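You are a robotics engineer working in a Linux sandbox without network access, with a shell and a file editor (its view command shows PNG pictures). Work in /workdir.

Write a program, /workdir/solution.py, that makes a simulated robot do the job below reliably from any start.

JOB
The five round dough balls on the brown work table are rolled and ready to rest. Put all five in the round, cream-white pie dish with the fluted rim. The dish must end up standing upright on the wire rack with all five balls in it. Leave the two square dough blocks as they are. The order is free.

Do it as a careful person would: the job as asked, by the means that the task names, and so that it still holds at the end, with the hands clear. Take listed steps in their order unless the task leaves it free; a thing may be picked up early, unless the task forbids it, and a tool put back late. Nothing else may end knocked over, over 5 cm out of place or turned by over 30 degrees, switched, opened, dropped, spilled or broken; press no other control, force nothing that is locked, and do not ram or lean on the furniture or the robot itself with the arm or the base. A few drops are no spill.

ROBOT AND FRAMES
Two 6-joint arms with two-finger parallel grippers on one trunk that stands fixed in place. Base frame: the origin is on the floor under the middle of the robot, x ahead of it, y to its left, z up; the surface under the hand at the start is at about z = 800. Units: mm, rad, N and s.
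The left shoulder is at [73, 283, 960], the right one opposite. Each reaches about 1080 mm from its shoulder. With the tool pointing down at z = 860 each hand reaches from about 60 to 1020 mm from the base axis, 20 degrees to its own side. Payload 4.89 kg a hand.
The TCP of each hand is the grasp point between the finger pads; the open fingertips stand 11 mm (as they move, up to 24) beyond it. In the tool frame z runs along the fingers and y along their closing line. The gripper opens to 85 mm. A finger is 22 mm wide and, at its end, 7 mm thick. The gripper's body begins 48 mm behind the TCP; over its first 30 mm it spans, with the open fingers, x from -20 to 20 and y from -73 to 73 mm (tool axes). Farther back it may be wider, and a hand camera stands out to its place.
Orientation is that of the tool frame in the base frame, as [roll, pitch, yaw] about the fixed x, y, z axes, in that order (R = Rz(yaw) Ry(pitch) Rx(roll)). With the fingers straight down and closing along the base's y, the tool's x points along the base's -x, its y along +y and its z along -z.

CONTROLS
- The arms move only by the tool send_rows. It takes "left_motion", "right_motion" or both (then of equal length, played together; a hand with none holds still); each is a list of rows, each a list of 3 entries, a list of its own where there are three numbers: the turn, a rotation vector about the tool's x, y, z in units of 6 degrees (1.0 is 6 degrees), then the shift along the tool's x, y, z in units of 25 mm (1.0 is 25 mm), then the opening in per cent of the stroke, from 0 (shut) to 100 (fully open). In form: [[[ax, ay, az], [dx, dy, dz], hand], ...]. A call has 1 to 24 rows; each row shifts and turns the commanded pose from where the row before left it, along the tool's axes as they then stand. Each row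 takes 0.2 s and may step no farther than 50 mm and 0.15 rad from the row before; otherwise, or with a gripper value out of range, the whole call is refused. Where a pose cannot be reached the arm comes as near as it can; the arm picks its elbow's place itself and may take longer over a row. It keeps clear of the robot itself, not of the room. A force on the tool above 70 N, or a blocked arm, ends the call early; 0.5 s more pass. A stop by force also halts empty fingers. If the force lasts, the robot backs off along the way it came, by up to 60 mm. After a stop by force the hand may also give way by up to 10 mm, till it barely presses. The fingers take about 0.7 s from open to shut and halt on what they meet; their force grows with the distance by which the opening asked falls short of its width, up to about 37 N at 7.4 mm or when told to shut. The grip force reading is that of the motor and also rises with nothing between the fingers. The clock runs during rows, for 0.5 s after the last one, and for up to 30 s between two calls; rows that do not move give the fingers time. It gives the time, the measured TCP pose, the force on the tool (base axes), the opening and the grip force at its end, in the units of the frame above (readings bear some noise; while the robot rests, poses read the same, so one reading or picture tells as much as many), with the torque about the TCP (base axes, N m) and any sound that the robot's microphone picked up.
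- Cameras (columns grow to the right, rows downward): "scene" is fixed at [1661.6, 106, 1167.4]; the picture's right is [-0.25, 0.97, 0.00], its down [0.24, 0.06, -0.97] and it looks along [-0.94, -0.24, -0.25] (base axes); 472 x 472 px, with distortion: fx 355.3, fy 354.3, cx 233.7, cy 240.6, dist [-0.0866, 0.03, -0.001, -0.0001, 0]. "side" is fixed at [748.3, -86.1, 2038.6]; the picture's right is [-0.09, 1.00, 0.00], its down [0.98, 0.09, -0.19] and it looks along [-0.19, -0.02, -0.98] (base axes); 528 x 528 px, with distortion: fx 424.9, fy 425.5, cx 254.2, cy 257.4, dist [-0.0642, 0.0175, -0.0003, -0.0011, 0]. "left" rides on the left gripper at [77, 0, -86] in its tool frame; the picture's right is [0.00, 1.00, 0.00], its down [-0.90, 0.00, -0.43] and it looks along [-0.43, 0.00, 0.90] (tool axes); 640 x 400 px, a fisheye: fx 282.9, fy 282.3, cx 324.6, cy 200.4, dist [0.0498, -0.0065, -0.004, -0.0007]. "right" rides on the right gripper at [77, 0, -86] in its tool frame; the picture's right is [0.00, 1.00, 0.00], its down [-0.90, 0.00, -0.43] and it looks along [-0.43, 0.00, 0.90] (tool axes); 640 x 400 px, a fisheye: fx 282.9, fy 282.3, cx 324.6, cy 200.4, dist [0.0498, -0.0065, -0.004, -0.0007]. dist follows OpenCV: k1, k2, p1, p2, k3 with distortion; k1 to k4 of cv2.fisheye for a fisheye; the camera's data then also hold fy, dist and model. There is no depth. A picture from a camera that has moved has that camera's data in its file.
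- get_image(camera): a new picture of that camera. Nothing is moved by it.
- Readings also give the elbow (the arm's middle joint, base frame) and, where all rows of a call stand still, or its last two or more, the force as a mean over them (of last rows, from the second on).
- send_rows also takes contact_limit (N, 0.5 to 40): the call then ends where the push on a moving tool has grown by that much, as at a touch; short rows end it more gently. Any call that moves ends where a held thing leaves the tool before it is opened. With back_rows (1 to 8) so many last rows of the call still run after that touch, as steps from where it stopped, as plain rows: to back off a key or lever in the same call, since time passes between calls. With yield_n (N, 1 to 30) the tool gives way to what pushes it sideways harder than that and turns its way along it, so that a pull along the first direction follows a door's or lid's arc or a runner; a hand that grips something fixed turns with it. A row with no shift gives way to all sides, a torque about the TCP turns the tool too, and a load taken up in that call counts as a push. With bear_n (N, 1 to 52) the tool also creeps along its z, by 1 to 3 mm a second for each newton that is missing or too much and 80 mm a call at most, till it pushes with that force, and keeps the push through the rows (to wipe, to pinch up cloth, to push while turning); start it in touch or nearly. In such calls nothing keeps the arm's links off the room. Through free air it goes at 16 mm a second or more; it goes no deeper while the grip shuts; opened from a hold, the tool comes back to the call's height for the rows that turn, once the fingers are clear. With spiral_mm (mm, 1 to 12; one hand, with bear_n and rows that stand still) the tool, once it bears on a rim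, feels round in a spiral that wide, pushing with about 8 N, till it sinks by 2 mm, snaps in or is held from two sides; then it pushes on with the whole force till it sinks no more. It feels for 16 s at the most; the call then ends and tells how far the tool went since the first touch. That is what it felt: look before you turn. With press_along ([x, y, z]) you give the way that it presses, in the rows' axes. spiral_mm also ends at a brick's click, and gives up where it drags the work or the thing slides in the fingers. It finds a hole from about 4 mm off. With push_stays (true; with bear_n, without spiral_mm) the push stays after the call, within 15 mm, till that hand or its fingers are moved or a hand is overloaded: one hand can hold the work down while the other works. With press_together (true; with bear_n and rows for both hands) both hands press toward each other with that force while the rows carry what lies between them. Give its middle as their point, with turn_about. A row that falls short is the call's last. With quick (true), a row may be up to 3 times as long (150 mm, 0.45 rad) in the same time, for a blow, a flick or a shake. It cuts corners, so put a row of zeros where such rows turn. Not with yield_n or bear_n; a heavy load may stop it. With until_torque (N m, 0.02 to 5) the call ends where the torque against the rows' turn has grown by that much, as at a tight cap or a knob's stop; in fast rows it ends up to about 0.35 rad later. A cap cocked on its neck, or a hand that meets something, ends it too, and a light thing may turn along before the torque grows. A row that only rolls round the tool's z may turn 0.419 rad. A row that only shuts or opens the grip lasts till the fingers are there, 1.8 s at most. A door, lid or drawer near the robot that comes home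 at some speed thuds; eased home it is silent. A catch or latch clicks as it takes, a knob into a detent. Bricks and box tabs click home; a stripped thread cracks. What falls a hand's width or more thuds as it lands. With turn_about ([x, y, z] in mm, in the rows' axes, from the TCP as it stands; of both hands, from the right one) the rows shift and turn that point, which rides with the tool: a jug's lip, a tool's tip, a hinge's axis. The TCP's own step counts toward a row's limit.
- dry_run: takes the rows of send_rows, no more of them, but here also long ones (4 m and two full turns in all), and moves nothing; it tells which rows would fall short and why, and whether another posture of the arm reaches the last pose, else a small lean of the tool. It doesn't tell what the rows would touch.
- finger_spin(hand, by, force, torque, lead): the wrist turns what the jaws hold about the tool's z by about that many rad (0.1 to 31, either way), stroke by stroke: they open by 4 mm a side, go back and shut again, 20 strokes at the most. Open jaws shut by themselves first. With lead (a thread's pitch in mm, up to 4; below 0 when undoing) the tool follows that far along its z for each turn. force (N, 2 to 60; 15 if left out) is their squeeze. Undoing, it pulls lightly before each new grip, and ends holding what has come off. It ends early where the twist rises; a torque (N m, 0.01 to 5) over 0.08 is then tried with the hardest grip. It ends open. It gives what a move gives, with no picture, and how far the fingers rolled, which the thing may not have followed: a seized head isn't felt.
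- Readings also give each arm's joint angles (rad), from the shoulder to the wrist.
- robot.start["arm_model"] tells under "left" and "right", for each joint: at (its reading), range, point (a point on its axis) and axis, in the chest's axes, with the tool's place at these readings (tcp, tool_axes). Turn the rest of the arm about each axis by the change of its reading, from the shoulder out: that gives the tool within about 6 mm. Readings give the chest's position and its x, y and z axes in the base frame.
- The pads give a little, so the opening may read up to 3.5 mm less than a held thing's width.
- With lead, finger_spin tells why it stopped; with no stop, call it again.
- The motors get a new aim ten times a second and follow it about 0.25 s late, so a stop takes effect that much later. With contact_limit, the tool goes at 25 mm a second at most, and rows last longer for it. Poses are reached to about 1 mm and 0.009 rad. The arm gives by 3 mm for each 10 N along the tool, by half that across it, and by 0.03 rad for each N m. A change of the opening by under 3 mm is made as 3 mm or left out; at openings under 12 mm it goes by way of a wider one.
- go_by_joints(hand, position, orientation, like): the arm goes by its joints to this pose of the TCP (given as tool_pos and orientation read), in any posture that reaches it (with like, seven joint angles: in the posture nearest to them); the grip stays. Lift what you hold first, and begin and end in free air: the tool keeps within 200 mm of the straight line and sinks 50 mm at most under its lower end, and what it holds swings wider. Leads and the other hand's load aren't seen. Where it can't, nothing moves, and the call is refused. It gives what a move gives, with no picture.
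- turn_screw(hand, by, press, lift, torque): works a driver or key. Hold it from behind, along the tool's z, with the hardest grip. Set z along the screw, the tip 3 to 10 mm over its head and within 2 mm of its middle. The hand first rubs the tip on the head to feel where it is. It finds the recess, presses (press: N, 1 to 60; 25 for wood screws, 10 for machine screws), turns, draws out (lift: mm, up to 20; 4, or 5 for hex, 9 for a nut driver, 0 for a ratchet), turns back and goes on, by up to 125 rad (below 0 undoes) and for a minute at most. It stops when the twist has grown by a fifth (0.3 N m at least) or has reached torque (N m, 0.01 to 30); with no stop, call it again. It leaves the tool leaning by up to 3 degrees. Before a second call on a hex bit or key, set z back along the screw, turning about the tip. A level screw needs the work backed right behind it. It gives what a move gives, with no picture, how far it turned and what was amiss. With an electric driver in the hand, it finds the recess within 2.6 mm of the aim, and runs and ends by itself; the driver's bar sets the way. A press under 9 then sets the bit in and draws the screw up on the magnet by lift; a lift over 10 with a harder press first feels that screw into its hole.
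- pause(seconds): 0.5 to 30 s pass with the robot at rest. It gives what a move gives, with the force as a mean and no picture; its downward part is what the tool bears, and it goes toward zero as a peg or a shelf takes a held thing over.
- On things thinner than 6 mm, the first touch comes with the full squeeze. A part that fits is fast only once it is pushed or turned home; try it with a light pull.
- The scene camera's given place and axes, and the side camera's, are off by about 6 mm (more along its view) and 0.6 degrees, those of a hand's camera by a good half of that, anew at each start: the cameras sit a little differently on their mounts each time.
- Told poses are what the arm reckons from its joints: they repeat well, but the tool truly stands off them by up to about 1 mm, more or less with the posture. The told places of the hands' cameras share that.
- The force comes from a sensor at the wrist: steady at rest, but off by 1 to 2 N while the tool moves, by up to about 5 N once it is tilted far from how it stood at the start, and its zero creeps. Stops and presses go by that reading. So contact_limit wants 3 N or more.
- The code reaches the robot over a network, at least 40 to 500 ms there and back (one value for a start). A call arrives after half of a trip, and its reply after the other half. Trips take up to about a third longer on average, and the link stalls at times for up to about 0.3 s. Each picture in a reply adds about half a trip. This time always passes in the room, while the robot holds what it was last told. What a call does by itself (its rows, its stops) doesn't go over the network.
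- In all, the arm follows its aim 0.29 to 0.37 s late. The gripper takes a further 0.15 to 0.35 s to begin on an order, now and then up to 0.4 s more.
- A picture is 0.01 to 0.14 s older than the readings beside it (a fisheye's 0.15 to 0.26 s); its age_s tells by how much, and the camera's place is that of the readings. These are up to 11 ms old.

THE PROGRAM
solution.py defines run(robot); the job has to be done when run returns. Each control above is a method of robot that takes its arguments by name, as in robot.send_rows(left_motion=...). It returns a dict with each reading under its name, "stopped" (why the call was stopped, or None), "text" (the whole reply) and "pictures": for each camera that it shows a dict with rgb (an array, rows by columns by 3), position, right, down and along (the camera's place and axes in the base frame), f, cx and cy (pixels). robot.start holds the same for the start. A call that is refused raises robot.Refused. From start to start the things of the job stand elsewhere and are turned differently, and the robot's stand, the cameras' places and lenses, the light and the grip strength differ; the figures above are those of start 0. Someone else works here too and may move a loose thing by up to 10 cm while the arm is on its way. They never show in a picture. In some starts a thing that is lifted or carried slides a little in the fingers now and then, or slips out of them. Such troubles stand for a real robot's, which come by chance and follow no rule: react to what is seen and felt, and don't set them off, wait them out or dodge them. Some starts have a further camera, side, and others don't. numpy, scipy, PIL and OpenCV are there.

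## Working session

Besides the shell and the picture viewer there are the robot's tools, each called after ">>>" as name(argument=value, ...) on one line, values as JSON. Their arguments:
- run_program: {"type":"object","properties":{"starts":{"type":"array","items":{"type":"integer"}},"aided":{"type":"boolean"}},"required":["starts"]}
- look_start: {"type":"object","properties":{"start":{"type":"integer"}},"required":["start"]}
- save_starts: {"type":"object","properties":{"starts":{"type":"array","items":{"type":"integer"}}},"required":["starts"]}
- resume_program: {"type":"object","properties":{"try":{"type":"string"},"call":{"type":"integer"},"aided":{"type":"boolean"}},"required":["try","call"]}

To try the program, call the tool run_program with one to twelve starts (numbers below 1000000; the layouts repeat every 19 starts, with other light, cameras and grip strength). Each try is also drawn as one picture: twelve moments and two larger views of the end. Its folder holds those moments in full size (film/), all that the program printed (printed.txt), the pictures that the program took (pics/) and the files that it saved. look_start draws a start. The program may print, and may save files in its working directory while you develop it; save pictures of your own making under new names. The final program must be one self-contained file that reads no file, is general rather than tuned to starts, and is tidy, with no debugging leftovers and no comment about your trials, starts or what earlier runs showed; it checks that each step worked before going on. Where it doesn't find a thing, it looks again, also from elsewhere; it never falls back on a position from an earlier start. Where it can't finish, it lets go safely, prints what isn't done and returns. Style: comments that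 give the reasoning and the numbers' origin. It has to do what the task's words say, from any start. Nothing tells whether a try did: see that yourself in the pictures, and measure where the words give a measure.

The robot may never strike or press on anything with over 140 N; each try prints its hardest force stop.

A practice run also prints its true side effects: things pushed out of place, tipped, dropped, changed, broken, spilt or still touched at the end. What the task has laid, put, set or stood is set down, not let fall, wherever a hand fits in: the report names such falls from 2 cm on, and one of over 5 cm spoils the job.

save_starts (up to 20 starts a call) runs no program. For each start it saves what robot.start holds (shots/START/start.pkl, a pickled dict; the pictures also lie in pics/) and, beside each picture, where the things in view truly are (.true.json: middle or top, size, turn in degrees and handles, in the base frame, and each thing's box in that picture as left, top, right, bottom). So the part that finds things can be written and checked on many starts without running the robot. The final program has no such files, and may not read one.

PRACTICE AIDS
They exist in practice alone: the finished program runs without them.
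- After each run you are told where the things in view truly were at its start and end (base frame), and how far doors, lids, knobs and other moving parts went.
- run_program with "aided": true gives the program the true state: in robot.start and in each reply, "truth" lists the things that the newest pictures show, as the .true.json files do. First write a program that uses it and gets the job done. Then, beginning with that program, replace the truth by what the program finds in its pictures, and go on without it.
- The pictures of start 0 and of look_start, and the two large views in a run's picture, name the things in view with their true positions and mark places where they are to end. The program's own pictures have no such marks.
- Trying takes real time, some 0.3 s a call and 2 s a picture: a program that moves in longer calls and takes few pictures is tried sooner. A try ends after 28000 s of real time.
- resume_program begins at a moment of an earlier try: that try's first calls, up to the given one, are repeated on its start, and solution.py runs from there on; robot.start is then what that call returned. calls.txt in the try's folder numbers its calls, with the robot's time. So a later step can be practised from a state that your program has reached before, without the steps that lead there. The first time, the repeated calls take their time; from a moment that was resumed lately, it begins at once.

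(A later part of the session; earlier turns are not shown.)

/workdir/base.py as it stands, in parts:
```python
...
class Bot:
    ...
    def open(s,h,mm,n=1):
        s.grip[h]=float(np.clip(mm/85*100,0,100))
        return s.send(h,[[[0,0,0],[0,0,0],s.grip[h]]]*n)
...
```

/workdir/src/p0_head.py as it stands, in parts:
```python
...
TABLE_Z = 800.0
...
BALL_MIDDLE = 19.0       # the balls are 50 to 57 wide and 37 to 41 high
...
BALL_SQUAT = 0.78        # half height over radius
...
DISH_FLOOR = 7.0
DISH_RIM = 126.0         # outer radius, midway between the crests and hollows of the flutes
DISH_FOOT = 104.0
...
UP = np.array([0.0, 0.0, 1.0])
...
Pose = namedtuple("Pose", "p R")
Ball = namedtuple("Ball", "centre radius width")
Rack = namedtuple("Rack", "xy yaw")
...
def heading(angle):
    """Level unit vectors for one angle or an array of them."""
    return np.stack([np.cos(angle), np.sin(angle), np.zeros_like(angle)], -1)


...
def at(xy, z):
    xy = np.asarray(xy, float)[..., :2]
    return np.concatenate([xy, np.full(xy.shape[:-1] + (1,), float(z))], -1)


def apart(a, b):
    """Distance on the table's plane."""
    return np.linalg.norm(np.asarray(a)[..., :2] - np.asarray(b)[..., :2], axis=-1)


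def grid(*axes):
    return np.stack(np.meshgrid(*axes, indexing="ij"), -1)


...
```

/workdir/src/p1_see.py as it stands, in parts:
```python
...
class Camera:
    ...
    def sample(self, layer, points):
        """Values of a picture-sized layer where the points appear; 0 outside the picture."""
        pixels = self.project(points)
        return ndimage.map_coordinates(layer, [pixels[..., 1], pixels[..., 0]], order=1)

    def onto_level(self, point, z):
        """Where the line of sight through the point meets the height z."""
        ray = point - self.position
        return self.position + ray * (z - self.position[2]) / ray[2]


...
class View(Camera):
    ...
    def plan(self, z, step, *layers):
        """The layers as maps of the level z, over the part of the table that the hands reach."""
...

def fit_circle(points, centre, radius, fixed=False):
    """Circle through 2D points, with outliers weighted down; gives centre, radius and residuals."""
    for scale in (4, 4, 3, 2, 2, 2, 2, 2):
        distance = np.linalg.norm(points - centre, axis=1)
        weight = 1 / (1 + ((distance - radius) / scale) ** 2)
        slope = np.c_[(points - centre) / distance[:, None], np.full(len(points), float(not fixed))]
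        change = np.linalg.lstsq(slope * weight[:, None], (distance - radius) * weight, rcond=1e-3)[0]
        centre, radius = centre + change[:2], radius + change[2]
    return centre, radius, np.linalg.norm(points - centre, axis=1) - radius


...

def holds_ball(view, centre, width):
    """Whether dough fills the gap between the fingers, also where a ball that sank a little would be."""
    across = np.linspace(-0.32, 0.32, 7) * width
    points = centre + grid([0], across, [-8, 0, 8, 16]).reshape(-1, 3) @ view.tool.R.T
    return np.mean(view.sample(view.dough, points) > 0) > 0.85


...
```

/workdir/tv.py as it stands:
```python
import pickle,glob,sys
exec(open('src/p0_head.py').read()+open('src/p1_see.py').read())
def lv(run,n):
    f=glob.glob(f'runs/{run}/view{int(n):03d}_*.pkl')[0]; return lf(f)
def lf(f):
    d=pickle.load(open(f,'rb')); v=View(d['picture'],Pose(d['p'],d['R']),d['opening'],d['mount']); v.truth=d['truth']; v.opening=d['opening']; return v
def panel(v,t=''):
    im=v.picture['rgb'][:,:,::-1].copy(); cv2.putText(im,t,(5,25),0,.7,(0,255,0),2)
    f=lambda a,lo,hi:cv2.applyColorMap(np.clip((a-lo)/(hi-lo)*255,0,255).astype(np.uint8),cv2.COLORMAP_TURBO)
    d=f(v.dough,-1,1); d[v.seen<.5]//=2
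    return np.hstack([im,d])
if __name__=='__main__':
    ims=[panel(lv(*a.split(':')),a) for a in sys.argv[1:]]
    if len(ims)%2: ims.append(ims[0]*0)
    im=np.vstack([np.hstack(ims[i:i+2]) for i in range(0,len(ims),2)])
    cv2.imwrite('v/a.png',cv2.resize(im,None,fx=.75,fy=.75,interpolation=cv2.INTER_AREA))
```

```bash
cd /workdir && python3 - <<'E'
s=open('src/p1_see.py').read()
a=s.index('def fit_circle'); b=s.index('def holds_ball')
s=s[:a]+'''def fit_outline(angles, radii, stiffness):
    """Fit radius = size + shift + oval to edge points round a centre, with outliers weighted down.

    The five terms are 1, cos, sin, cos 2a and sin 2a; stiffness holds each of them to zero.
    Gives their factors and the residuals.
    """
    terms = outline_terms(angles)
    weight = np.ones(len(angles))
    for scale in (5, 4, 3, 2.5, 2.5, 2.5):
        factors = np.linalg.solve(terms.T * weight @ terms + np.diag(stiffness), terms.T * weight @ radii)
        weight = 1 / (1 + ((radii - terms @ factors) / scale) ** 2) ** 2
    return factors, radii - terms @ factors


def outline_terms(angles):
    return np.c_[np.ones(len(angles)), np.cos(angles), np.sin(angles), np.cos(2 * angles), np.sin(2 * angles)]


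def outline_ball(view, guess):
    """The lump of dough whose middle is near the guess, or None if it hasn't a ball's size.

    Its outline is traced on a plane square to the line of sight, and its centre lies on that
    plane. The width is that along the line on which the fingers close. The flaw is how far
    the outline strays from an oval, which is what a ball becomes once it has been gripped.
    """
    centre = np.array(guess, float)
    angles, radii = np.radians(np.arange(0, 360, 5)), np.arange(8, 46, 0.5)
    ways, rays = heading(angles)[:, :2], np.arange(len(angles))
    for _ in range(4):
        sight = (centre - view.position) / np.linalg.norm(centre - view.position)
        across = np.cross(sight + [1e-6, 0, 0], UP)
        across /= np.linalg.norm(across)
        # Seen at a slant, a squat ball is an ellipse; shrinking one axis makes it a circle.
        axes = np.array([across, np.cross(sight, across)])
        axes[1] *= np.sqrt(sight[2] ** 2 + BALL_SQUAT ** 2 * (1 - sight[2] ** 2))
        points = centre + (ways[:, None] * radii[:, None]) @ axes
        seen = view.sample(view.seen, points) > 0.99
        dough = view.sample(view.dough, points)
        # The edge is the first lasting end of dough beyond 15 mm; highlights lie farther in.
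        outside = (ndimage.uniform_filter1d(dough, 3) < 0) & (radii > 15)
        ends = (outside | ~seen).argmax(1)
        found = outside[rays, ends] & seen[rays, ends] & (dough[rays, np.maximum(ends - 5, 0)] > 0)
        if found.mean() < 0.4:
            return None
        factors, residual = fit_outline(angles[found], radii[ends[found]] - 0.25 - 26, [0.1, 0.1, 0.1, 1.5, 1.5])
        centre = centre + factors[1:3] @ axes
    outline = ways * (26 + outline_terms(angles) @ factors)[:, None]
    radius = 26 + factors[0]
    if not 20 < radius < 32:
        return None
    return Ball(centre, radius, np.ptp(outline @ axes @ view.tool.R[:, 1]), np.percentile(abs(residual), 80))


def find_dough(view):
    """Every dough-coloured lump on the table, as its middle and its outline_ball."""
    step = 2.0
    points, seen, dough = view.plan(TABLE_Z + BALL_MIDDLE, step, view.dough)
    mask = ndimage.binary_fill_holes(ndimage.binary_opening(seen & (dough > 0)))
    depth = ndimage.gaussian_filter(ndimage.distance_transform_edt(mask) * step, 1)
    lumps = []
    while depth.max() > 14:
        guess = points[np.unravel_index(depth.argmax(), depth.shape)]
        depth[apart(points, guess) < 36] = 0
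        ball = outline_ball(view, guess)
        middle = guess if ball is None else view.onto_level(ball.centre, guess[2])
        if all(apart(middle, other) > 30 for other, _ in lumps):
            lumps.append((middle, ball))
    return lumps


def fit_rim(view, centre):
    """Middle of the dish's rim if it lies within about 15 of the given one, else None.

    Where most of the rim is in sight, its size in the picture tells its true height.
    """
    angles = np.radians(np.arange(0, 360, 2))
    ways, radius = heading(angles), DISH_RIM
    for reach in (20, 12, 10):
        radii = radius + np.arange(-reach, reach, 0.5)
        points = centre + ways[:, None] * radii[:, None]
        light = np.log(view.sample(view.light, points) + 0.1)
        edges = np.clip((-ndimage.gaussian_filter1d(light, 2, order=1)).argmax(1), 8, len(radii) - 9)
        rays = np.arange(len(angles))
        # Against the pale floor the rim makes no clear step; those rays are left out.
        found = ((view.sample(view.seen, points).min(1) > 0.99) & (light[rays, edges - 6] - light[rays, edges + 6] > 0.22)
                 & (view.sample(view.white, points[rays, edges - 8]) > 0)
                 & (view.sample(view.dough, points[rays, edges + 8]) < 0.5))
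        if found.mean() < 0.18:
            return None
        size_known = found.mean() < 0.6
        factors, residual = fit_outline(angles[found], radii[edges[found]] - radius,
                                        [1e6 if size_known else 0.1, 0.1, 0.1, 1e6, 1e6])
        centre, radius = centre + at(factors[1:3], 0), radius + factors[0]
    # The flutes are 2 mm either side of the circle, and the wall inside it is white all round.
    wall = centre + ways * (radius - 10)
    bare = (view.sample(view.seen, wall) > 0.99) & (view.sample(view.dough, wall) < 0)
    if (np.mean(abs(residual) < 4) < 0.75 or np.sum(abs(residual) < 4) < 0.18 * len(angles)
            or np.mean(view.sample(view.white, wall[bare]) > 0) < 0.85 or abs(radius - DISH_RIM) > 14):
        return None
    return view.position + (centre - view.position) * DISH_RIM / radius


def find_dish(view, z):
    """Middle of the dish's rim wherever it is in the view, or None; z is about the rim's height."""
    step = 3.0
    points, seen, white = view.plan(z, step, view.white)
    span = np.arange(-50, 51) * step
    radius = np.linalg.norm(grid(span, span), axis=-1) - DISH_RIM
    # White just inside the rim and not white just outside; balls cover neither ring.
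    wall, outside = (-22 < radius) & (radius < -6), (7 < radius) & (radius < 21)
    kernel = (wall / wall.sum() - outside / outside.sum()) / 2
    match = cv2.filter2D(white * seen, -1, kernel, borderType=cv2.BORDER_CONSTANT)
    return fit_rim(view, points[np.unravel_index(match.argmax(), match.shape)]) if match.max() > 0.2 else None


'''+s[b:]
open('src/p1_see.py','w').write(s)
s=open('src/p0_head.py').read()
s=s.replace('"centre radius width"','"centre radius width flaw"').replace("DISH_RIM = 126.0 ","DISH_RIM = 127.5 ")
open('src/p0_head.py','w').write(s)
E
cat > td.py <<'E'
from tv import *
from multiprocessing import Pool
def one(f):
    v=lf(f); d=[t['centre'] for t in v.truth if t['name']=='pie dish' and 'centre' in t]
    kind='left' if 'left' in f else 'high' if v.tool.p[2]>1050 else 'wall' if v.opening<30 else 'carry' if v.opening<55 and d and apart(d[0],v.tool.p)<90 else 'other'
    if not d:
        r=find_dish(v,845); return f,'nodish',None,r,0
    c=at(d[0],d[0][2]+22.5)
    if kind in('left','wall') and v.opening<15: kind='held'
    rng=np.random.default_rng(1)
    a=fit_rim(v,c+[*rng.normal(0,5,2),0]); b=find_dish(v,c[2])
    e=lambda r:None if r is None else np.r_[(v.onto_level(r,c[2])-c)[:2],r[2]-c[2]]
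    vis=np.mean(v.sample(v.seen,c+127*heading(np.arange(0,6.28,.1)))>.99)
    return f,kind,e(a),e(b),vis
if __name__=='__main__':
    F=sorted(sum([glob.glob(f'runs/{a}*/view*.pkl') for a in sys.argv[1:]],[]))
    X=Pool(2).map(one,F); np.set_printoptions(precision=1,suppress=True,linewidth=150)
    print('false',[(x[0],x[3]) for x in X if x[1]=='nodish' and x[3] is not None][:8])
    for k in('high','carry','wall','left','other'):
        Y=[x for x in X if x[1]==k and x[4]>(.7 if k=='high' else .3)]
        for j in(2,3):
            E=np.array([x[j] for x in Y if x[j] is not None])
            if len(E): print(k,'prior' if j==2 else 'blind',len(E),'of',len(Y),'mean',E.mean(0),'sd',E.std(0),'max',abs(E).max(0))
        if k!='other': print('   miss',[x[0][5:-10] for x in Y if x[2] is None and x[3] is None][:10])
    print('bad',[(x[0][5:-10],x[1],x[3]) for x in X if x[1] not in('nodish','held') and x[3] is not None and np.hypot(*x[3][:2])>9][:12])
E
time python3 td.py 009 006
```

```text
false []
high prior 238 of 238 mean [ 0.7 -1.8  6.6] sd [1.3 2.4 2.1] max [6.6 8.6 9.7]
high blind 238 of 238 mean [ 0.7 -1.8  6.7] sd [1.3 2.4 2.1] max [6.6 8.5 9.7]
   miss []
carry prior 62 of 62 mean [ 0.  -0.2  0. ] sd [1.6 1.2 0.2] max [4.5 3.  1.7]
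carry blind 54 of 62 mean [ 0.2 -0.1  0. ] sd [1.6 1.2 0.2] max [4.5 3.  1.7]
   miss []
wall prior 3 of 3 mean [ 0.5 -0.6  1.1] sd [2.4 1.1 0.9] max [3.2 1.6 2.2]
wall blind 3 of 3 mean [ 0.5 -0.6  1.1] sd [2.4 1.1 0.9] max [3.1 1.6 2.2]
   miss []
left prior 2 of 3 mean [ 2.4 -0.4  0. ] sd [0.4 0.8 0. ] max [2.7 1.3 0. ]
left blind 2 of 3 mean [ 2.4 -0.4  0. ] sd [0.4 0.9 0. ] max [2.7 1.3 0. ]
   miss ['006_start0/view08']
other prior 13 of 13 mean [ 1.6 -0.7  0. ] sd [1.  2.9 0. ] max [2.9 6.9 0. ]
other blind 13 of 13 mean [ 1.6 -0.7  0. ] sd [1.  2.9 0. ] max [2.9 6.7 0. ]
bad [('009_start7/view108', 'high', array([-27.4,  -5. ,   0. ]))]
real	0m15.624s
user	0m25.142s
sys	0m5.578s
```

```bash
cd /workdir && ls -la . src && cat mk.sh && cat src/p0_head.py src/p1_see.py
```

```text
.:
total 192
drwxr-xr-x  8 agent agent  4096 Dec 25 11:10 .
drwxr-xr-x 22 root  root   4096 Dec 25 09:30 ..
-rw-r--r--  1 agent agent  1879 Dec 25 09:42 base.py
-rw-r--r--  1 agent agent  1718 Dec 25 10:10 calib.py
-rw-r--r--  1 agent agent   981 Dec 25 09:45 cam.py
-rw-r--r--  1 agent agent   737 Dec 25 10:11 colmap.py
-rw-r--r--  1 agent agent  1084 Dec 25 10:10 colstat.py
-rw-r--r--  1 agent agent  1461 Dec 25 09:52 exp1.py
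-rw-r--r--  1 agent agent  1387 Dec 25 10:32 exp2.py
-rw-r--r--  1 agent agent  1745 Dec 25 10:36 exp3.py
-rw-r--r--  1 agent agent  2209 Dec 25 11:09 feat.py
-rw-r--r--  1 agent agent 44833 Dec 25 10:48 final.py
-rw-r--r--  1 agent agent  1951 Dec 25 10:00 kin.py
-rwxr-xr-x  1 agent agent   241 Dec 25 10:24 mk.sh
-rw-r--r--  1 agent agent   765 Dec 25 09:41 mont.py
drwxr-xr-x  2 agent agent  4096 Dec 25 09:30 pics
drwxr-xr-x 30 agent agent  4096 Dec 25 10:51 runs
-rw-r--r--  1 agent agent   426 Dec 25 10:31 sheet.py
drwxr-xr-x 41 agent agent  4096 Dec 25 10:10 shots
-rw-r--r--  1 agent agent 46745 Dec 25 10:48 solution.py
drwxr-xr-x  2 agent agent  4096 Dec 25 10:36 src
drwxr-xr-x  3 agent agent  4096 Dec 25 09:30 start0
-rw-r--r--  1 agent agent   979 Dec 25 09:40 summ.py
-rw-r--r--  1 agent agent  1620 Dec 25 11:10 td.py
-rw-r--r--  1 agent agent  1812 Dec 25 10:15 tsee.py
-rw-r--r--  1 agent agent   904 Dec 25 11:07 tv.py
drwxr-xr-x  2 agent agent  4096 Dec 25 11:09 v

src:
total 68
drwxr-xr-x 2 agent agent  4096 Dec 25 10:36 .
drwxr-xr-x 8 agent agent  4096 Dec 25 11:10 ..
-rw-r--r-- 1 agent agent  1912 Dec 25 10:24 debug.py
-rw-r--r-- 1 agent agent  3173 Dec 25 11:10 p0_head.py
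-rw-r--r-- 1 agent agent 15513 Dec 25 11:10 p1_see.py
-rw-r--r-- 1 agent agent  9410 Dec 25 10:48 p2_plan.py
-rw-r--r-- 1 agent agent  4543 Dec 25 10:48 p3_arms.py
-rw-r--r-- 1 agent agent 12980 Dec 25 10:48 p4_job.py
#!/bin/bash
cd /workdir
cat src/p0_head.py src/p1_see.py src/p2_plan.py src/p3_arms.py src/p4_job.py > final.py
if [ "$1" = final ]; then cp final.py solution.py; else cat final.py src/debug.py > solution.py; fi
python3 -c "import solution"
"""Put five dough balls into the pie dish and stand the dish on the wire rack.

The right hand sets the balls into the dish one by one. Then both hands carry the
dish by opposite sides of its wall: full, it weighs about 14 N at 0.12 m from the
rim, which is more torque than one pair of jaws is sure to hold.

Things are found with the hand cameras, and looked at again from close by just before
they are touched, since someone may have moved them. Lengths are in mm, angles in rad.
"""
from collections import namedtuple

import cv2
import numpy as np
from scipy import ndimage
from scipy.spatial.transform import Rotation

# The things. Heights are above what they stand on.
TABLE_Z = 800.0
BALLS = 5
BALL_MIDDLE = 19.0       # the balls are 50 to 57 wide and 37 to 41 high
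BALL_TOP = 41.0
BALL_SQUAT = 0.78        # half height over radius
BLOCK_RADIUS = 38.0      # half the diagonal of a square block
BLOCK_HEIGHT = 24.0
DISH_HEIGHT = 45.0
DISH_FLOOR = 7.0
DISH_RIM = 127.5         # outer radius, midway between the crests and hollows of the flutes
DISH_FOOT = 104.0
DISH_FLAT = 96.0         # radius of the flat floor inside
WALL_TOP = 124.5         # radius of the middle of the wall at the rim
WALL_LEAN = np.radians(27)
RACK_HEIGHT = 18.0
RACK_HALF = np.array([200.0, 130.0])

# The robot, from its description and arm_model.
HANDS = ("left", "right")
ARM_BASE = {"left": np.array([60.0, 420.0, 960.0]), "right": np.array([60.0, -420.0, 960.0])}
STROKE = 85.0
UP = np.array([0.0, 0.0, 1.0])
POINTING_DOWN = np.diag([-1.0, 1.0, -1.0])

# The handling.
SPARE_REACH = 12.0       # keeps the elbow bent by 0.35 rad
BALL_PLAY = 18.0         # opening beyond a ball's width to go round it
BALL_SQUEEZE = 7.0       # opening short of its width: dough is soft and weighs 0.7 N
BALL_RELEASE = 6.0
RING = 64.0              # from the middle ball to the four round it: leaves 10 between and at the wall
GRIP_SIDE = np.radians(85)  # azimuth from the dish's middle at which the left hand best takes it
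WALL_OPENING = 26.0      # 10 to spare on either side of the wall

Pose = namedtuple("Pose", "p R")
Ball = namedtuple("Ball", "centre radius width flaw")
Rack = namedtuple("Rack", "xy yaw")


class Setback(Exception):
    """A step didn't work; the table is looked over again before anything else is tried."""


def turn(axis, angle):
    return Rotation.from_euler(axis, angle).as_matrix()


def heading(angle):
    """Level unit vectors for one angle or an array of them."""
    return np.stack([np.cos(angle), np.sin(angle), np.zeros_like(angle)], -1)


def bearing(vector):
    return np.arctan2(vector[1], vector[0])


def at(xy, z):
    xy = np.asarray(xy, float)[..., :2]
    return np.concatenate([xy, np.full(xy.shape[:-1] + (1,), float(z))], -1)


def apart(a, b):
    """Distance on the table's plane."""
    return np.linalg.norm(np.asarray(a)[..., :2] - np.asarray(b)[..., :2], axis=-1)


def grid(*axes):
    return np.stack(np.meshgrid(*axes, indexing="ij"), -1)


def tip_reach(opening):
    """How far the fingertips stand beyond the TCP: they swing on 57 mm links, from 11 (open) to 24."""
    return np.sqrt(57.0 ** 2 - (opening / 2 - 5.5) ** 2) - 32.4


# ---------------------------------------------------------------- seeing

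class Camera:
    """A picture with the geometry that maps points of the base frame into it."""

    def __init__(self, picture, shift=0.0):
        self.picture = picture
        self.position = np.asarray(picture["position"], float) + shift
        self.axes = np.array([picture["right"], picture["down"], picture["along"]], float)

    def project(self, points):
        x, y, z = np.moveaxis((points - self.position) @ self.axes.T, -1, 0)
        picture, k = self.picture, self.picture["dist"]
        if picture["model"] == "fisheye":
            off_axis = np.hypot(x, y) + 1e-9
            angle = np.minimum(np.arctan2(off_axis, z), 1.4)
            scale = angle * np.polyval([k[3], k[2], k[1], k[0], 1], angle ** 2) / off_axis
            a, b = x * scale, y * scale
        else:
            a, b = np.clip([x, y] / np.maximum(z, 1), -1.2, 1.2)
            r2 = a * a + b * b
            scale = np.polyval([k[4], k[1], k[0], 1], r2)
            a, b = (a * scale + 2 * k[2] * a * b + k[3] * (r2 + 2 * a * a),
                    b * scale + 2 * k[3] * a * b + k[2] * (r2 + 2 * b * b))
        return np.stack([picture["cx"] + picture["f"] * a, picture["cy"] + picture["fy"] * b], -1)

    def sample(self, layer, points):
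        """Values of a picture-sized layer where the points appear; 0 outside the picture."""
        pixels = self.project(points)
        return ndimage.map_coordinates(layer, [pixels[..., 1], pixels[..., 0]], order=1)

    def onto_level(self, point, z):
        """Where the line of sight through the point meets the height z."""
        ray = point - self.position
        return self.position + ray * (z - self.position[2]) / ray[2]


def mount_error(picture, tool, opening):
    """How far a hand camera sits off its told place (tool axes), from the pads in its picture.

    The pads are at known places in the tool frame. Their faces are darker than their grey
    sides and than the table, so the right shift puts every edge between dark and light.
    """
    half, tip, step = opening / 2, tip_reach(opening), 0.6
    heel = tip - 37.5
    edges = [  # from, to, step to the dark side, step to the light side
        ([11, half, heel + 2], [11, half, tip - 4], [-step, 0, 0], [0, step, 0]),
        ([-11, half, heel + 8], [-11, half, tip - 4], [step, 0, 0], [-step, 0, 0]),
        ([-8, half, tip], [8, half, tip], [0, 0, -step], [0, 0, step]),
        ([11, half + 1, heel], [11, half + 5, heel], [-step, 0, 0], [0, 0, step]),
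    ]
    dark, light = (np.vstack([(np.linspace(edge[0], edge[1], 14) + edge[side]) * [1, finger, 1]
                              for edge in edges for finger in (1, -1)]) for side in (2, 3))
    camera = Camera(picture)
    grey = cv2.GaussianBlur(np.log(picture["rgb"].mean(2) + 8), (0, 0), 1.0)
    best = np.zeros(3)
    for span in (np.arange(-12, 12.1, 1.0), np.arange(-1, 1.1, 0.2)):
        shifts = best + grid(span, span, span).reshape(-1, 1, 3)
        contrast = (camera.sample(grey, tool.p + (light - shifts) @ tool.R.T)
                    - camera.sample(grey, tool.p + (dark - shifts) @ tool.R.T))
        score = np.tanh(3 * contrast).mean(1)
        best = shifts[score.argmax(), 0]
    return best if score.max() > 0.45 else None


class View(Camera):
    """A hand camera's picture, sorted by colour into dough, white dish and table."""

    def __init__(self, picture, tool, opening, mount):
        super().__init__(picture, tool.R @ mount)
        self.tool = tool
        value = picture["rgb"].astype(np.float32) / 255
        linear = np.where(value < 0.04045, value / 12.92, ((value + 0.055) / 1.055) ** 2.4)
        gripper = self.gripper_mask(opening)
        rows, columns = np.indices(gripper.shape)
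        in_lens = np.hypot(columns - picture["cx"], rows - picture["cy"]) < 1.07 * picture["f"]
        self.seen = (in_lens & (cv2.dilate(gripper, np.ones((5, 5))) == 0)).astype(np.float32)

        # The gripper is a neutral dark grey, so it tells the colour cast.
        card = linear[in_lens & (cv2.erode(gripper, np.ones((15, 15))) > 0)]
        card = card[card.sum(1) <= np.percentile(card.sum(1), 70)].mean(0) + 1e-4
        red, green, blue = cv2.split(cv2.GaussianBlur(linear * (card[1] / card), (0, 0), 0.7))

        # In linear light, glare changes saturation but not hue. Hue (0 red, 1 yellow) is about
        # 0.16 for the table and 0.45 for dough; saturation is 0.8 for both and 0.2 for the dish.
        self.saturation = (red - blue) / (red + 0.004)
        hue = (green - blue) / (np.maximum(red - blue, 0) + 0.004)
        self.dough = np.clip(np.minimum((hue - 0.31) / 0.1, (self.saturation - 0.6) / 0.12), -1, 1)
        self.light = np.sqrt(blue / card[1])
        self.white = np.clip(np.minimum((0.62 - self.saturation) / 0.15, self.light - 1.6), -1, 1)

    def gripper_mask(self, opening):
        """The pixels that the hand's own fingers and palm cover."""
        half, tip = opening / 2, tip_reach(opening)
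        solids = [  # each is the hull of cuts: (half depth in x, from y, to y, z) in tool axes
            [(11, half, half + 7, tip - 1), (11, half, half + 10, tip - 10), (11, half, half + 10, tip - 38)],
            [(17, half, half + 11, tip - 40), (14, half + 22, half + 30, tip - 44), (17, 8, 48 + half / 2, -68)],
            [(37, 0, 40, -62), (37, 0, 40, -80)],
            [(14, 0, 24, -47), (14, 0, 24, -62)],
        ]
        mask = np.zeros(self.picture["rgb"].shape[:2], np.uint8)
        for cuts in solids:
            corners = np.array([(x, y, z) for depth, inner, outer, z in cuts
                                for x in (-depth, depth) for y in np.linspace(inner, outer, 3)])
            for finger in (1, -1):
                pixels = self.project(self.tool.p + (corners * [1, finger, 1]) @ self.tool.R.T)
                cv2.fillConvexPoly(mask, cv2.convexHull(np.round(pixels).astype(np.int32)), 1)
        return mask

    def plan(self, z, step, *layers):
        """The layers as maps of the level z, over the part of the table that the hands reach."""
        points = at(grid(np.arange(100, 1250, step), np.arange(-800, 600, step)), z)
        pixels = self.project(points).astype(np.float32)
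        maps = [cv2.remap(layer.astype(np.float32), pixels, None, cv2.INTER_LINEAR)
                for layer in (self.seen, *layers)]
        # Beyond 65 degrees from the vertical a map is too smeared to use.
        steep = apart(points, self.position) < 2.15 * (self.position[2] - z)
        return points, (maps[0] > 0.99) & steep, *maps[1:]


def fit_outline(angles, radii, stiffness):
    """Fit radius = size + shift + oval to edge points round a centre, with outliers weighted down.

    The five terms are 1, cos, sin, cos 2a and sin 2a; stiffness holds each of them to zero.
    Gives their factors and the residuals.
    """
    terms = outline_terms(angles)
    weight = np.ones(len(angles))
    for scale in (5, 4, 3, 2.5, 2.5, 2.5):
        factors = np.linalg.solve(terms.T * weight @ terms + np.diag(stiffness), terms.T * weight @ radii)
        weight = 1 / (1 + ((radii - terms @ factors) / scale) ** 2) ** 2
    return factors, radii - terms @ factors


def outline_terms(angles):
    return np.c_[np.ones(len(angles)), np.cos(angles), np.sin(angles), np.cos(2 * angles), np.sin(2 * angles)]


def outline_ball(view, guess):
    """The lump of dough whose middle is near the guess, or None if it hasn't a ball's size.

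    Its outline is traced on a plane square to the line of sight, and its centre lies on that
    plane. The width is that along the line on which the fingers close. The flaw is how far
    the outline strays from an oval, which is what a ball becomes once it has been gripped.
    """
    centre = np.array(guess, float)
    angles, radii = np.radians(np.arange(0, 360, 5)), np.arange(8, 46, 0.5)
    ways, rays = heading(angles)[:, :2], np.arange(len(angles))
    for _ in range(4):
        sight = (centre - view.position) / np.linalg.norm(centre - view.position)
        across = np.cross(sight + [1e-6, 0, 0], UP)
        across /= np.linalg.norm(across)
        # Seen at a slant, a squat ball is an ellipse; shrinking one axis makes it a circle.
        axes = np.array([across, np.cross(sight, across)])
        axes[1] *= np.sqrt(sight[2] ** 2 + BALL_SQUAT ** 2 * (1 - sight[2] ** 2))
        points = centre + (ways[:, None] * radii[:, None]) @ axes
        seen = view.sample(view.seen, points) > 0.99
        dough = view.sample(view.dough, points)
        # The edge is the first lasting end of dough beyond 15 mm; highlights lie farther in.
        outside = (ndimage.uniform_filter1d(dough, 3) < 0) & (radii > 15)
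        ends = (outside | ~seen).argmax(1)
        found = outside[rays, ends] & seen[rays, ends] & (dough[rays, np.maximum(ends - 5, 0)] > 0)
        if found.mean() < 0.4:
            return None
        factors, residual = fit_outline(angles[found], radii[ends[found]] - 0.25 - 26, [0.1, 0.1, 0.1, 1.5, 1.5])
        centre = centre + factors[1:3] @ axes
    outline = ways * (26 + outline_terms(angles) @ factors)[:, None]
    radius = 26 + factors[0]
    if not 20 < radius < 32:
        return None
    return Ball(centre, radius, np.ptp(outline @ axes @ view.tool.R[:, 1]), np.percentile(abs(residual), 80))


def find_dough(view):
    """Every dough-coloured lump on the table, as its middle and its outline_ball."""
    step = 2.0
    points, seen, dough = view.plan(TABLE_Z + BALL_MIDDLE, step, view.dough)
    mask = ndimage.binary_fill_holes(ndimage.binary_opening(seen & (dough > 0)))
    depth = ndimage.gaussian_filter(ndimage.distance_transform_edt(mask) * step, 1)
    lumps = []
    while depth.max() > 14:
        guess = points[np.unravel_index(depth.argmax(), depth.shape)]
        depth[apart(points, guess) < 36] = 0
        ball = outline_ball(view, guess)
        middle = guess if ball is None else view.onto_level(ball.centre, guess[2])
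        if all(apart(middle, other) > 30 for other, _ in lumps):
            lumps.append((middle, ball))
    return lumps


def fit_rim(view, centre):
    """Middle of the dish's rim if it lies within about 15 of the given one, else None.

    Where most of the rim is in sight, its size in the picture tells its true height.
    """
    angles = np.radians(np.arange(0, 360, 2))
    ways, radius = heading(angles), DISH_RIM
    for reach in (20, 12, 10):
        radii = radius + np.arange(-reach, reach, 0.5)
        points = centre + ways[:, None] * radii[:, None]
        light = np.log(view.sample(view.light, points) + 0.1)
        edges = np.clip((-ndimage.gaussian_filter1d(light, 2, order=1)).argmax(1), 8, len(radii) - 9)
        rays = np.arange(len(angles))
        # Against the pale floor the rim makes no clear step; those rays are left out.
        found = ((view.sample(view.seen, points).min(1) > 0.99) & (light[rays, edges - 6] - light[rays, edges + 6] > 0.22)
                 & (view.sample(view.white, points[rays, edges - 8]) > 0)
                 & (view.sample(view.dough, points[rays, edges + 8]) < 0.5))
        if found.mean() < 0.18:
            return None
        size_known = found.mean() < 0.6
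        factors, residual = fit_outline(angles[found], radii[edges[found]] - radius,
                                        [1e6 if size_known else 0.1, 0.1, 0.1, 1e6, 1e6])
        centre, radius = centre + at(factors[1:3], 0), radius + factors[0]
    # The flutes are 2 mm either side of the circle, and the wall inside it is white all round.
    wall = centre + ways * (radius - 10)
    bare = (view.sample(view.seen, wall) > 0.99) & (view.sample(view.dough, wall) < 0)
    if (np.mean(abs(residual) < 4) < 0.75 or np.sum(abs(residual) < 4) < 0.18 * len(angles)
            or np.mean(view.sample(view.white, wall[bare]) > 0) < 0.85 or abs(radius - DISH_RIM) > 14):
        return None
    return view.position + (centre - view.position) * DISH_RIM / radius


def find_dish(view, z):
    """Middle of the dish's rim wherever it is in the view, or None; z is about the rim's height."""
    step = 3.0
    points, seen, white = view.plan(z, step, view.white)
    span = np.arange(-50, 51) * step
    radius = np.linalg.norm(grid(span, span), axis=-1) - DISH_RIM
    # White just inside the rim and not white just outside; balls cover neither ring.
    wall, outside = (-22 < radius) & (radius < -6), (7 < radius) & (radius < 21)
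    kernel = (wall / wall.sum() - outside / outside.sum()) / 2
    match = cv2.filter2D(white * seen, -1, kernel, borderType=cv2.BORDER_CONSTANT)
    return fit_rim(view, points[np.unravel_index(match.argmax(), match.shape)]) if match.max() > 0.2 else None


def holds_ball(view, centre, width):
    """Whether dough fills the gap between the fingers, also where a ball that sank a little would be."""
    across = np.linspace(-0.32, 0.32, 7) * width
    points = centre + grid([0], across, [-8, 0, 8, 16]).reshape(-1, 3) @ view.tool.R.T
    return np.mean(view.sample(view.dough, points) > 0) > 0.85


def find_rack(view):
    """The rack, from its wires: thin grey lines on the saturated table. None if not seen."""
    step = 2.0
    points, seen, saturation = view.plan(TABLE_Z + RACK_HEIGHT - 2, step, view.saturation)
    background = cv2.morphologyEx(saturation, cv2.MORPH_CLOSE, np.ones((7, 7)))
    # Wires say nothing over the grey floor, nor where the dish or the fingers hide them.
    telling = ndimage.binary_erosion(seen, iterations=3) & (background > 0.55)
    wire = np.clip((background - saturation - 0.04) / 0.08, 0, 1) * telling
    vote = (np.minimum(4 * cv2.blur(wire, (9, 9)), 1) * 2 - 1) * telling

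    # Coarse: the 400 x 260 rectangle that holds most wire, tried at every 4 degrees.
    coarse = cv2.resize(vote.astype(np.float32), None, fx=0.25, fy=0.25, interpolation=cv2.INTER_AREA)
    span = np.arange(-31, 32) * 4 * step
    best = (0, None)
    for yaw in np.radians(np.arange(0, 180, 4)):
        inside = (abs(grid(span, span) @ turn("z", yaw)[:2, :2]) < RACK_HALF).all(-1)
        match = cv2.filter2D(coarse, -1, inside / inside.sum(), borderType=cv2.BORDER_CONSTANT)
        if match.max() > best[0]:
            index = np.array(np.unravel_index(match.argmax(), match.shape))
            best = (match.max(), np.r_[points[0, 0, :2] + (4 * index + 1.5) * step, yaw])
    if best[0] < 0.25:
        return None

    # Fine: the frame is a wire with bare table outside it.
    def frame(margin):
        a, b = RACK_HALF + margin
        long, short = np.linspace(-180, 180, 37), np.linspace(-110, 110, 23)
        return np.array([[[x, y] for y in (-b, b) for x in long] + [[x, y] for x in (-a, a) for y in short]])

    rings = np.vstack([frame(margin) for margin in (-2, 6, 11, 16)])
    place = best[1]
    for reach, spread in ((24, 0.07), (4, 0.012)):
        shifts = place[:2] + grid(*[np.linspace(-reach, reach, 13)] * 2).reshape(-1, 2)
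        blurred = cv2.GaussianBlur(wire, (0, 0), 0.5 + reach / 24)
        trials = []
        for yaw in place[2] + np.linspace(-spread, spread, 9):
            cells = (shifts[:, None, None] + rings @ turn("z", yaw)[:2, :2].T - points[0, 0, :2]) / step
            values = ndimage.map_coordinates(blurred, np.moveaxis(cells, -1, 0), order=1).mean(2)
            score = values[:, 0] - values[:, 1:].mean(1)
            trials.append((score.max(), *shifts[score.argmax()], yaw))
        score, *place = max(trials)
    return Rack(np.array(place[:2]), place[2]) if score > 0.25 else None
```

```bash
cd /workdir && cat src/p2_plan.py src/p3_arms.py
```

```text
# ---------------------------------------------------------------- planning

class Table:
    """Where the things were last seen. The dish is given by the middle of its foot."""

    def __init__(self):
        self.dish = None
        self.rack = None
        self.balls = []
        self.blocks = []

    def in_dish(self, point):
        return self.dish is not None and apart(point, self.dish) < DISH_FOOT

    def within_rack(self, points):
        """How far inside the rack's frame the points lie; negative outside."""
        local = (points[..., :2] - self.rack.xy) @ turn("z", self.rack.yaw)[:2, :2]
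        return (RACK_HALF - abs(local)).min(-1)

    def level(self, point, foot=0.0):
        """Height at which a thing with a foot of that radius stands here: halfway if on the rack's edge."""
        inside = -np.inf if self.rack is None else self.within_rack(point)
        return TABLE_Z + RACK_HEIGHT * np.mean([inside > 0, inside > -foot])

    def support(self, point):
        """Height of the surface on which a ball at this point lies."""
        return self.dish[2] + DISH_FLOOR if self.in_dish(point) else self.level(point)

    def clearance(self, points, but=None, dish=True):
        """Least distance from the points to any known thing but the one given, up to 30."""
        height = points[:, 2] - TABLE_Z
        gaps = [np.linalg.norm((points - ball.centre) / [1, 1, BALL_SQUAT], axis=1) - ball.radius
                for ball in self.balls if ball is not but]
        gaps += [np.maximum(apart(points, block) - BLOCK_RADIUS, height - BLOCK_HEIGHT) for block in self.blocks]
        if self.rack is not None:
            gaps.append(np.maximum(-self.within_rack(points), height - RACK_HEIGHT))
        if dish and self.dish is not None:
            # In a cut through the dish the wall is a line down from the rim, 10 thick with its flutes.
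            cut = np.c_[apart(points, self.dish) - WALL_TOP, points[:, 2] - self.dish[2] - DISH_HEIGHT]
            down = -np.array([np.sin(WALL_LEAN), np.cos(WALL_LEAN)])
            gaps.append(np.linalg.norm(cut - np.maximum(cut @ down, 0)[:, None] * down, axis=1) - 5)
        return np.min(gaps, initial=30.0)


def hand_outline(pose, opening):
    """Points on the outside of the fingers, the knuckles, the palm and the camera."""
    half, tip = opening / 2, tip_reach(opening)
    fingers = [(x, finger * (half + out), tip - back) for finger in (1, -1) for x in (-11, 0, 11)
               for out, back in ((0, 0), (7, 0), (13, 10), (13, 24), (14, 38), (32, 45))]
    palm = grid([-20, 20], [-60, -30, 0, 30, 60], [-48]).reshape(-1, 3)
    camera = grid([57, 77, 100], [-25, 0, 25], [-82]).reshape(-1, 3)
    return pose.p + np.vstack([fingers, palm, camera]) @ pose.R.T


def spare_reach(hand, pose):
    """By how much the arm could stretch or fold beyond this pose; the lengths are those of arm_model."""
    wrist = pose.p - 242 * pose.R[:, 2] - ARM_BASE[hand]
    # The wrist is set 134 off the arm's plane, toward the robot's middle.
    swing = bearing(wrist) + np.sign(ARM_BASE[hand][1]) * np.arcsin(134 / max(apart(wrist, [0, 0]), 134))
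    link = np.cross(pose.R[:, 2], heading(swing + np.pi / 2))
    forearm = wrist - 100 * link / np.linalg.norm(link)
    stretch = np.hypot(forearm @ heading(swing), forearm[2])
    return min(816 - stretch, stretch - 170)


def leaning(yaw, lean):
    """Fingers down, tipped forward about their closing line so that both stay equally high."""
    return turn("z", yaw) @ turn("y", -lean) @ POINTING_DOWN


def backed(pose, distance):
    return Pose(pose.p - distance * pose.R[:, 2], pose.R)


def raised(pose, height):
    return Pose(pose.p + height * UP, pose.R)


def around_ball(centre, R):
    """The hand round a ball, as low as it can be, since dough creeps down the pads.

    The lowest corner of a fingertip stays 3 above the surface once the fingers have closed.
    """
    height = 3 + 22 * abs(R[2, 2]) + 11 * abs(R[2, 0]) - BALL_MIDDLE
    return Pose(centre + R[:, 2] * height / R[2, 2], R)


def plan_pick(table, ball):
    """The right hand's pose round the ball: in reach, clear of its neighbours, and upright if it can."""
    outward = bearing(ball.centre - ARM_BASE["right"])
    options = []
    for lean in np.radians([0, 10, 20, 28, 35, 40]):
        for twist in np.radians(np.arange(-80, 81, 10)):
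            pose = around_ball(ball.centre, leaning(outward + twist, lean))
            if min(spare_reach("right", pose), spare_reach("right", raised(pose, 60))) > SPARE_REACH:
                gap = table.clearance(hand_outline(pose, ball.width + BALL_PLAY), but=ball)
                options.append((min(gap, 12) - 8 * lean - 2 * abs(twist), lean, pose))
    if not options:
        raise Setback("a ball lies out of reach")
    return max(options, key=lambda option: option[0])[1:]


def plan_place(table, ball, lean):
    """A free spot in the dish and the hand's orientation there.

    One ball goes in the middle and four round it, which leaves room for the fingers between
    them, also for those that carry the dish later. Other spots serve if a ball has shifted.
    """
    middle = table.dish + (DISH_FLOOR + BALL_MIDDLE) * UP
    outward = bearing(middle - ARM_BASE["right"])
    spots = [(middle, 4.0)] + [(middle + RING * heading(angle), -np.cos(4 * (angle - GRIP_SIDE)))
                               for angle in GRIP_SIDE + np.radians(np.arange(0, 360, 15))]
    options = []
    for spot, liking in spots:
        room = min([apart(spot, other.centre) - other.radius - ball.radius for other in table.balls] + [6])
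        for tilt in {lean, min(lean, np.radians(20)), min(lean, np.radians(10))} if room > -3 else ():
            for twist in np.radians(np.arange(-80, 81, 16)):
                R = leaning(outward + twist, tilt)
                gap = table.clearance(hand_outline(around_ball(spot, R), ball.width + BALL_RELEASE))
                options.append((2 * room + min(gap, 10) + liking - 6 * (lean - tilt) - abs(twist) / 2, spot, R))
    if not options:
        raise Setback("there is no free spot in the dish")
    return max(options, key=lambda option: option[0])[1:]


def on_wall(hand, dish, side, lean):
    """A hand astride the dish's wall, with the pads flat on it and their middle 15 below the rim.

    The left hand is at the azimuth side and the right hand opposite. The lean tips the hand
    in the plane of the wall, away from the robot, which adds reach.
    """
    outward = heading(side if hand == "left" else side - np.pi)
    down = -outward * np.sin(WALL_LEAN) - UP * np.cos(WALL_LEAN)
    closing = np.cross(down, heading(side + np.pi / 2))
    R = np.c_[np.cross(closing, down), closing, down] @ turn("y", -lean)
    return Pose(dish + WALL_TOP * outward + DISH_HEIGHT * UP + 15 * down - 8 * R[:, 2], R)


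def grips(dish, side, leans):
    return {hand: on_wall(hand, dish, side, leans[hand]) for hand in HANDS}


def least_reach(poses):
    return min(spare_reach(hand, raised(pose, lift)) for hand, pose in poses.items() for lift in (0, 25))


def plan_lift(table, leans):
    """The side from which to take the dish where it stands: the fingers must miss balls and blocks."""
    options = []
    for side in np.radians(np.arange(55, 146, 5)):
        poses = grips(table.dish, side, leans)
        gap = min(table.clearance(hand_outline(pose, WALL_OPENING), dish=False) for pose in poses.values())
        options.append((2 * min(gap, 6) + 4 * min(least_reach(poses) - SPARE_REACH, 0) - 4 * abs(side - GRIP_SIDE), side))
    return max(options)


def plan_set_down(table, leans):
    """The spot on the rack and the side there: as central as both arms reach, with the whole foot on it."""
    options = []
    for along, across in grid(np.arange(-84, 85, 14), [-12, 0, 12]).reshape(-1, 2):
        spot = at(table.rack.xy, TABLE_Z + RACK_HEIGHT) + turn("z", table.rack.yaw) @ [along, across, 0]
        for side in np.radians(np.arange(90, 146, 9)):
            spare = least_reach(grips(spot, side, leans))
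            score = min(spare, 35) + 4 * min(spare - SPARE_REACH, 0) - 0.5 * abs(along) - abs(across) - 3 * side
            options.append((score, spot, side))
    return max(options, key=lambda option: option[0])


def plan_carry(table):
    """The hands' leans, their side at the start, the spot on the rack, and their side there."""
    options = []
    for left, right in ((10, 10), (25, 10), (15, 25), (30, 20), (30, 30)):
        leans = {"left": np.radians(left), "right": np.radians(right)}
        lift, set_down = plan_lift(table, leans), plan_set_down(table, leans)
        options.append((lift[0] + set_down[0] - 0.2 * (left + right), leans, lift[1], *set_down[1:]))
    return max(options, key=lambda option: option[0])[1:]


def plan_route(table, spot):
    """The dish's way to the spot, bowed to the left as far as it takes not to pass over a block."""
    start = table.dish
    left = heading(bearing(spot - start) + np.pi / 2)

    def route(share, bow):
        return at(start + share * (spot - start) + 4 * share * (1 - share) * bow * left, start[2])

    def score(bow):
        points = np.array([route(share, bow) for share in np.linspace(0.1, 0.9, 17)])
        return min([apart(points, block).min() for block in table.blocks] + [DISH_RIM + BLOCK_RADIUS]) - bow / 10

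    bow = max(range(0, 101, 20), key=score)
    return lambda share: route(share, bow)


# ---------------------------------------------------------------- moving

def between(start, goal, share):
    """A pose on the straight way. Turns go by way of pointing down, never round the wrist's limit."""
    first, last = (Rotation.from_matrix(pose.R @ POINTING_DOWN).as_rotvec() for pose in (start, goal))
    return Pose(start.p + share * (goal.p - start.p),
                Rotation.from_rotvec(first + share * (last - first)).as_matrix() @ POINTING_DOWN)


class Arms:
    """Both arms, moved to poses in the base frame.

    Rows are steps from the commanded pose, not from the measured one, which gives under load.
    So the commanded pose is reckoned along in aim, and taken anew from the readings after a stop.
    """

    def __init__(self, robot):
        self.robot = robot
        self.reading = robot.start
        self.take_aim()
        self.opening = dict.fromkeys(HANDS, STROKE)
        self.mount = {hand: mount_error(robot.start["pictures"][hand], self.pose(hand), self.gap(hand))
                      for hand in HANDS}

    def pose(self, hand):
        return Pose(np.array(self.reading[f"{hand}_tool_pos"], float),
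                    Rotation.from_euler("xyz", self.reading[f"{hand}_orientation"]).as_matrix())

    def gap(self, hand):
        return float(self.reading[f"{hand}_opening"])

    def force(self, hand):
        return np.array(self.reading[f"{hand}_force"], float)

    def send(self, paths, **guards):
        """Play one pose a row for each hand in paths; tells why the call was stopped, or None."""
        motions = {}
        for hand, path in paths.items():
            motions[f"{hand}_motion"] = [
                [(Rotation.from_matrix(a.R.T @ b.R).as_rotvec(degrees=True) / 6).tolist(),
                 (a.R.T @ (b.p - a.p) / 25).tolist(), 100 * self.opening[hand] / STROKE]
                for a, b in zip([self.aim[hand]] + path, path)]
        self.reading = self.robot.send_rows(**motions, **guards)
        stopped = self.reading["stopped"]
        if not stopped and any(np.linalg.norm(self.pose(hand).p - path[-1].p) > 15 for hand, path in paths.items()):
            stopped = "an arm fell short"
        self.aim.update({hand: path[-1] for hand, path in paths.items()})
        if stopped:
            self.take_aim()
        return stopped

    def take_aim(self):
        self.aim = {hand: self.pose(hand) for hand in HANDS}

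    def follow(self, way, speed, **guards):
        """Go along way(share), which gives each hand's pose, easing in and out; speed is the peak in mm/s."""
        marks = [way(share) for share in np.linspace(0, 1, 21)]
        # A turn counts as a move on a 300 mm arm, so that 225 mm/s keeps both limits of a row.
        length = 20 * max(max(np.linalg.norm(b[hand].p - a[hand].p),
                              300 * Rotation.from_matrix(a[hand].R.T @ b[hand].R).magnitude())
                          for a, b in zip(marks, marks[1:]) for hand in a)
        rows = max(np.ceil(1.5 * length / (0.2 * speed)), 2)
        calls = int(np.ceil(rows / 24))
        phase = np.linspace(0, 1, int(np.ceil(rows / calls)) + 1)[1:]
        for call in range(calls):
            poses = [way((call + share) / calls) for share in phase ** 2 * (3 - 2 * phase)]
            stopped = self.send({hand: [pose[hand] for pose in poses] for hand in poses[0]}, **guards)
            if stopped:
                return stopped
        return None

    def try_move(self, speed=220, guards=(), **goals):
        starts = dict(self.aim)
        return self.follow(lambda share: {hand: between(starts[hand], goal, share) for hand, goal in goals.items()},
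                           speed, **dict(guards))

    def move(self, speed=220, guards=(), **goals):
        stopped = self.try_move(speed, guards, **goals)
        if stopped:
            raise Setback(f"a move was stopped: {stopped}")

    def grip(self, **openings):
        """Set the openings; the rows outlast the gripper's delay of up to 0.75 s."""
        self.opening.update({hand: float(np.clip(opening, 0, STROKE)) for hand, opening in openings.items()})
        return self.send({hand: [self.aim[hand]] * 4 for hand in openings})

    def look(self, hand):
        picture = self.robot.get_image(camera=hand)["pictures"][hand]
        if self.mount[hand] is None:
            self.mount[hand] = mount_error(picture, self.pose(hand), self.gap(hand))
        mount = np.zeros(3) if self.mount[hand] is None else self.mount[hand]
        return View(picture, self.pose(hand), self.gap(hand), mount)
```

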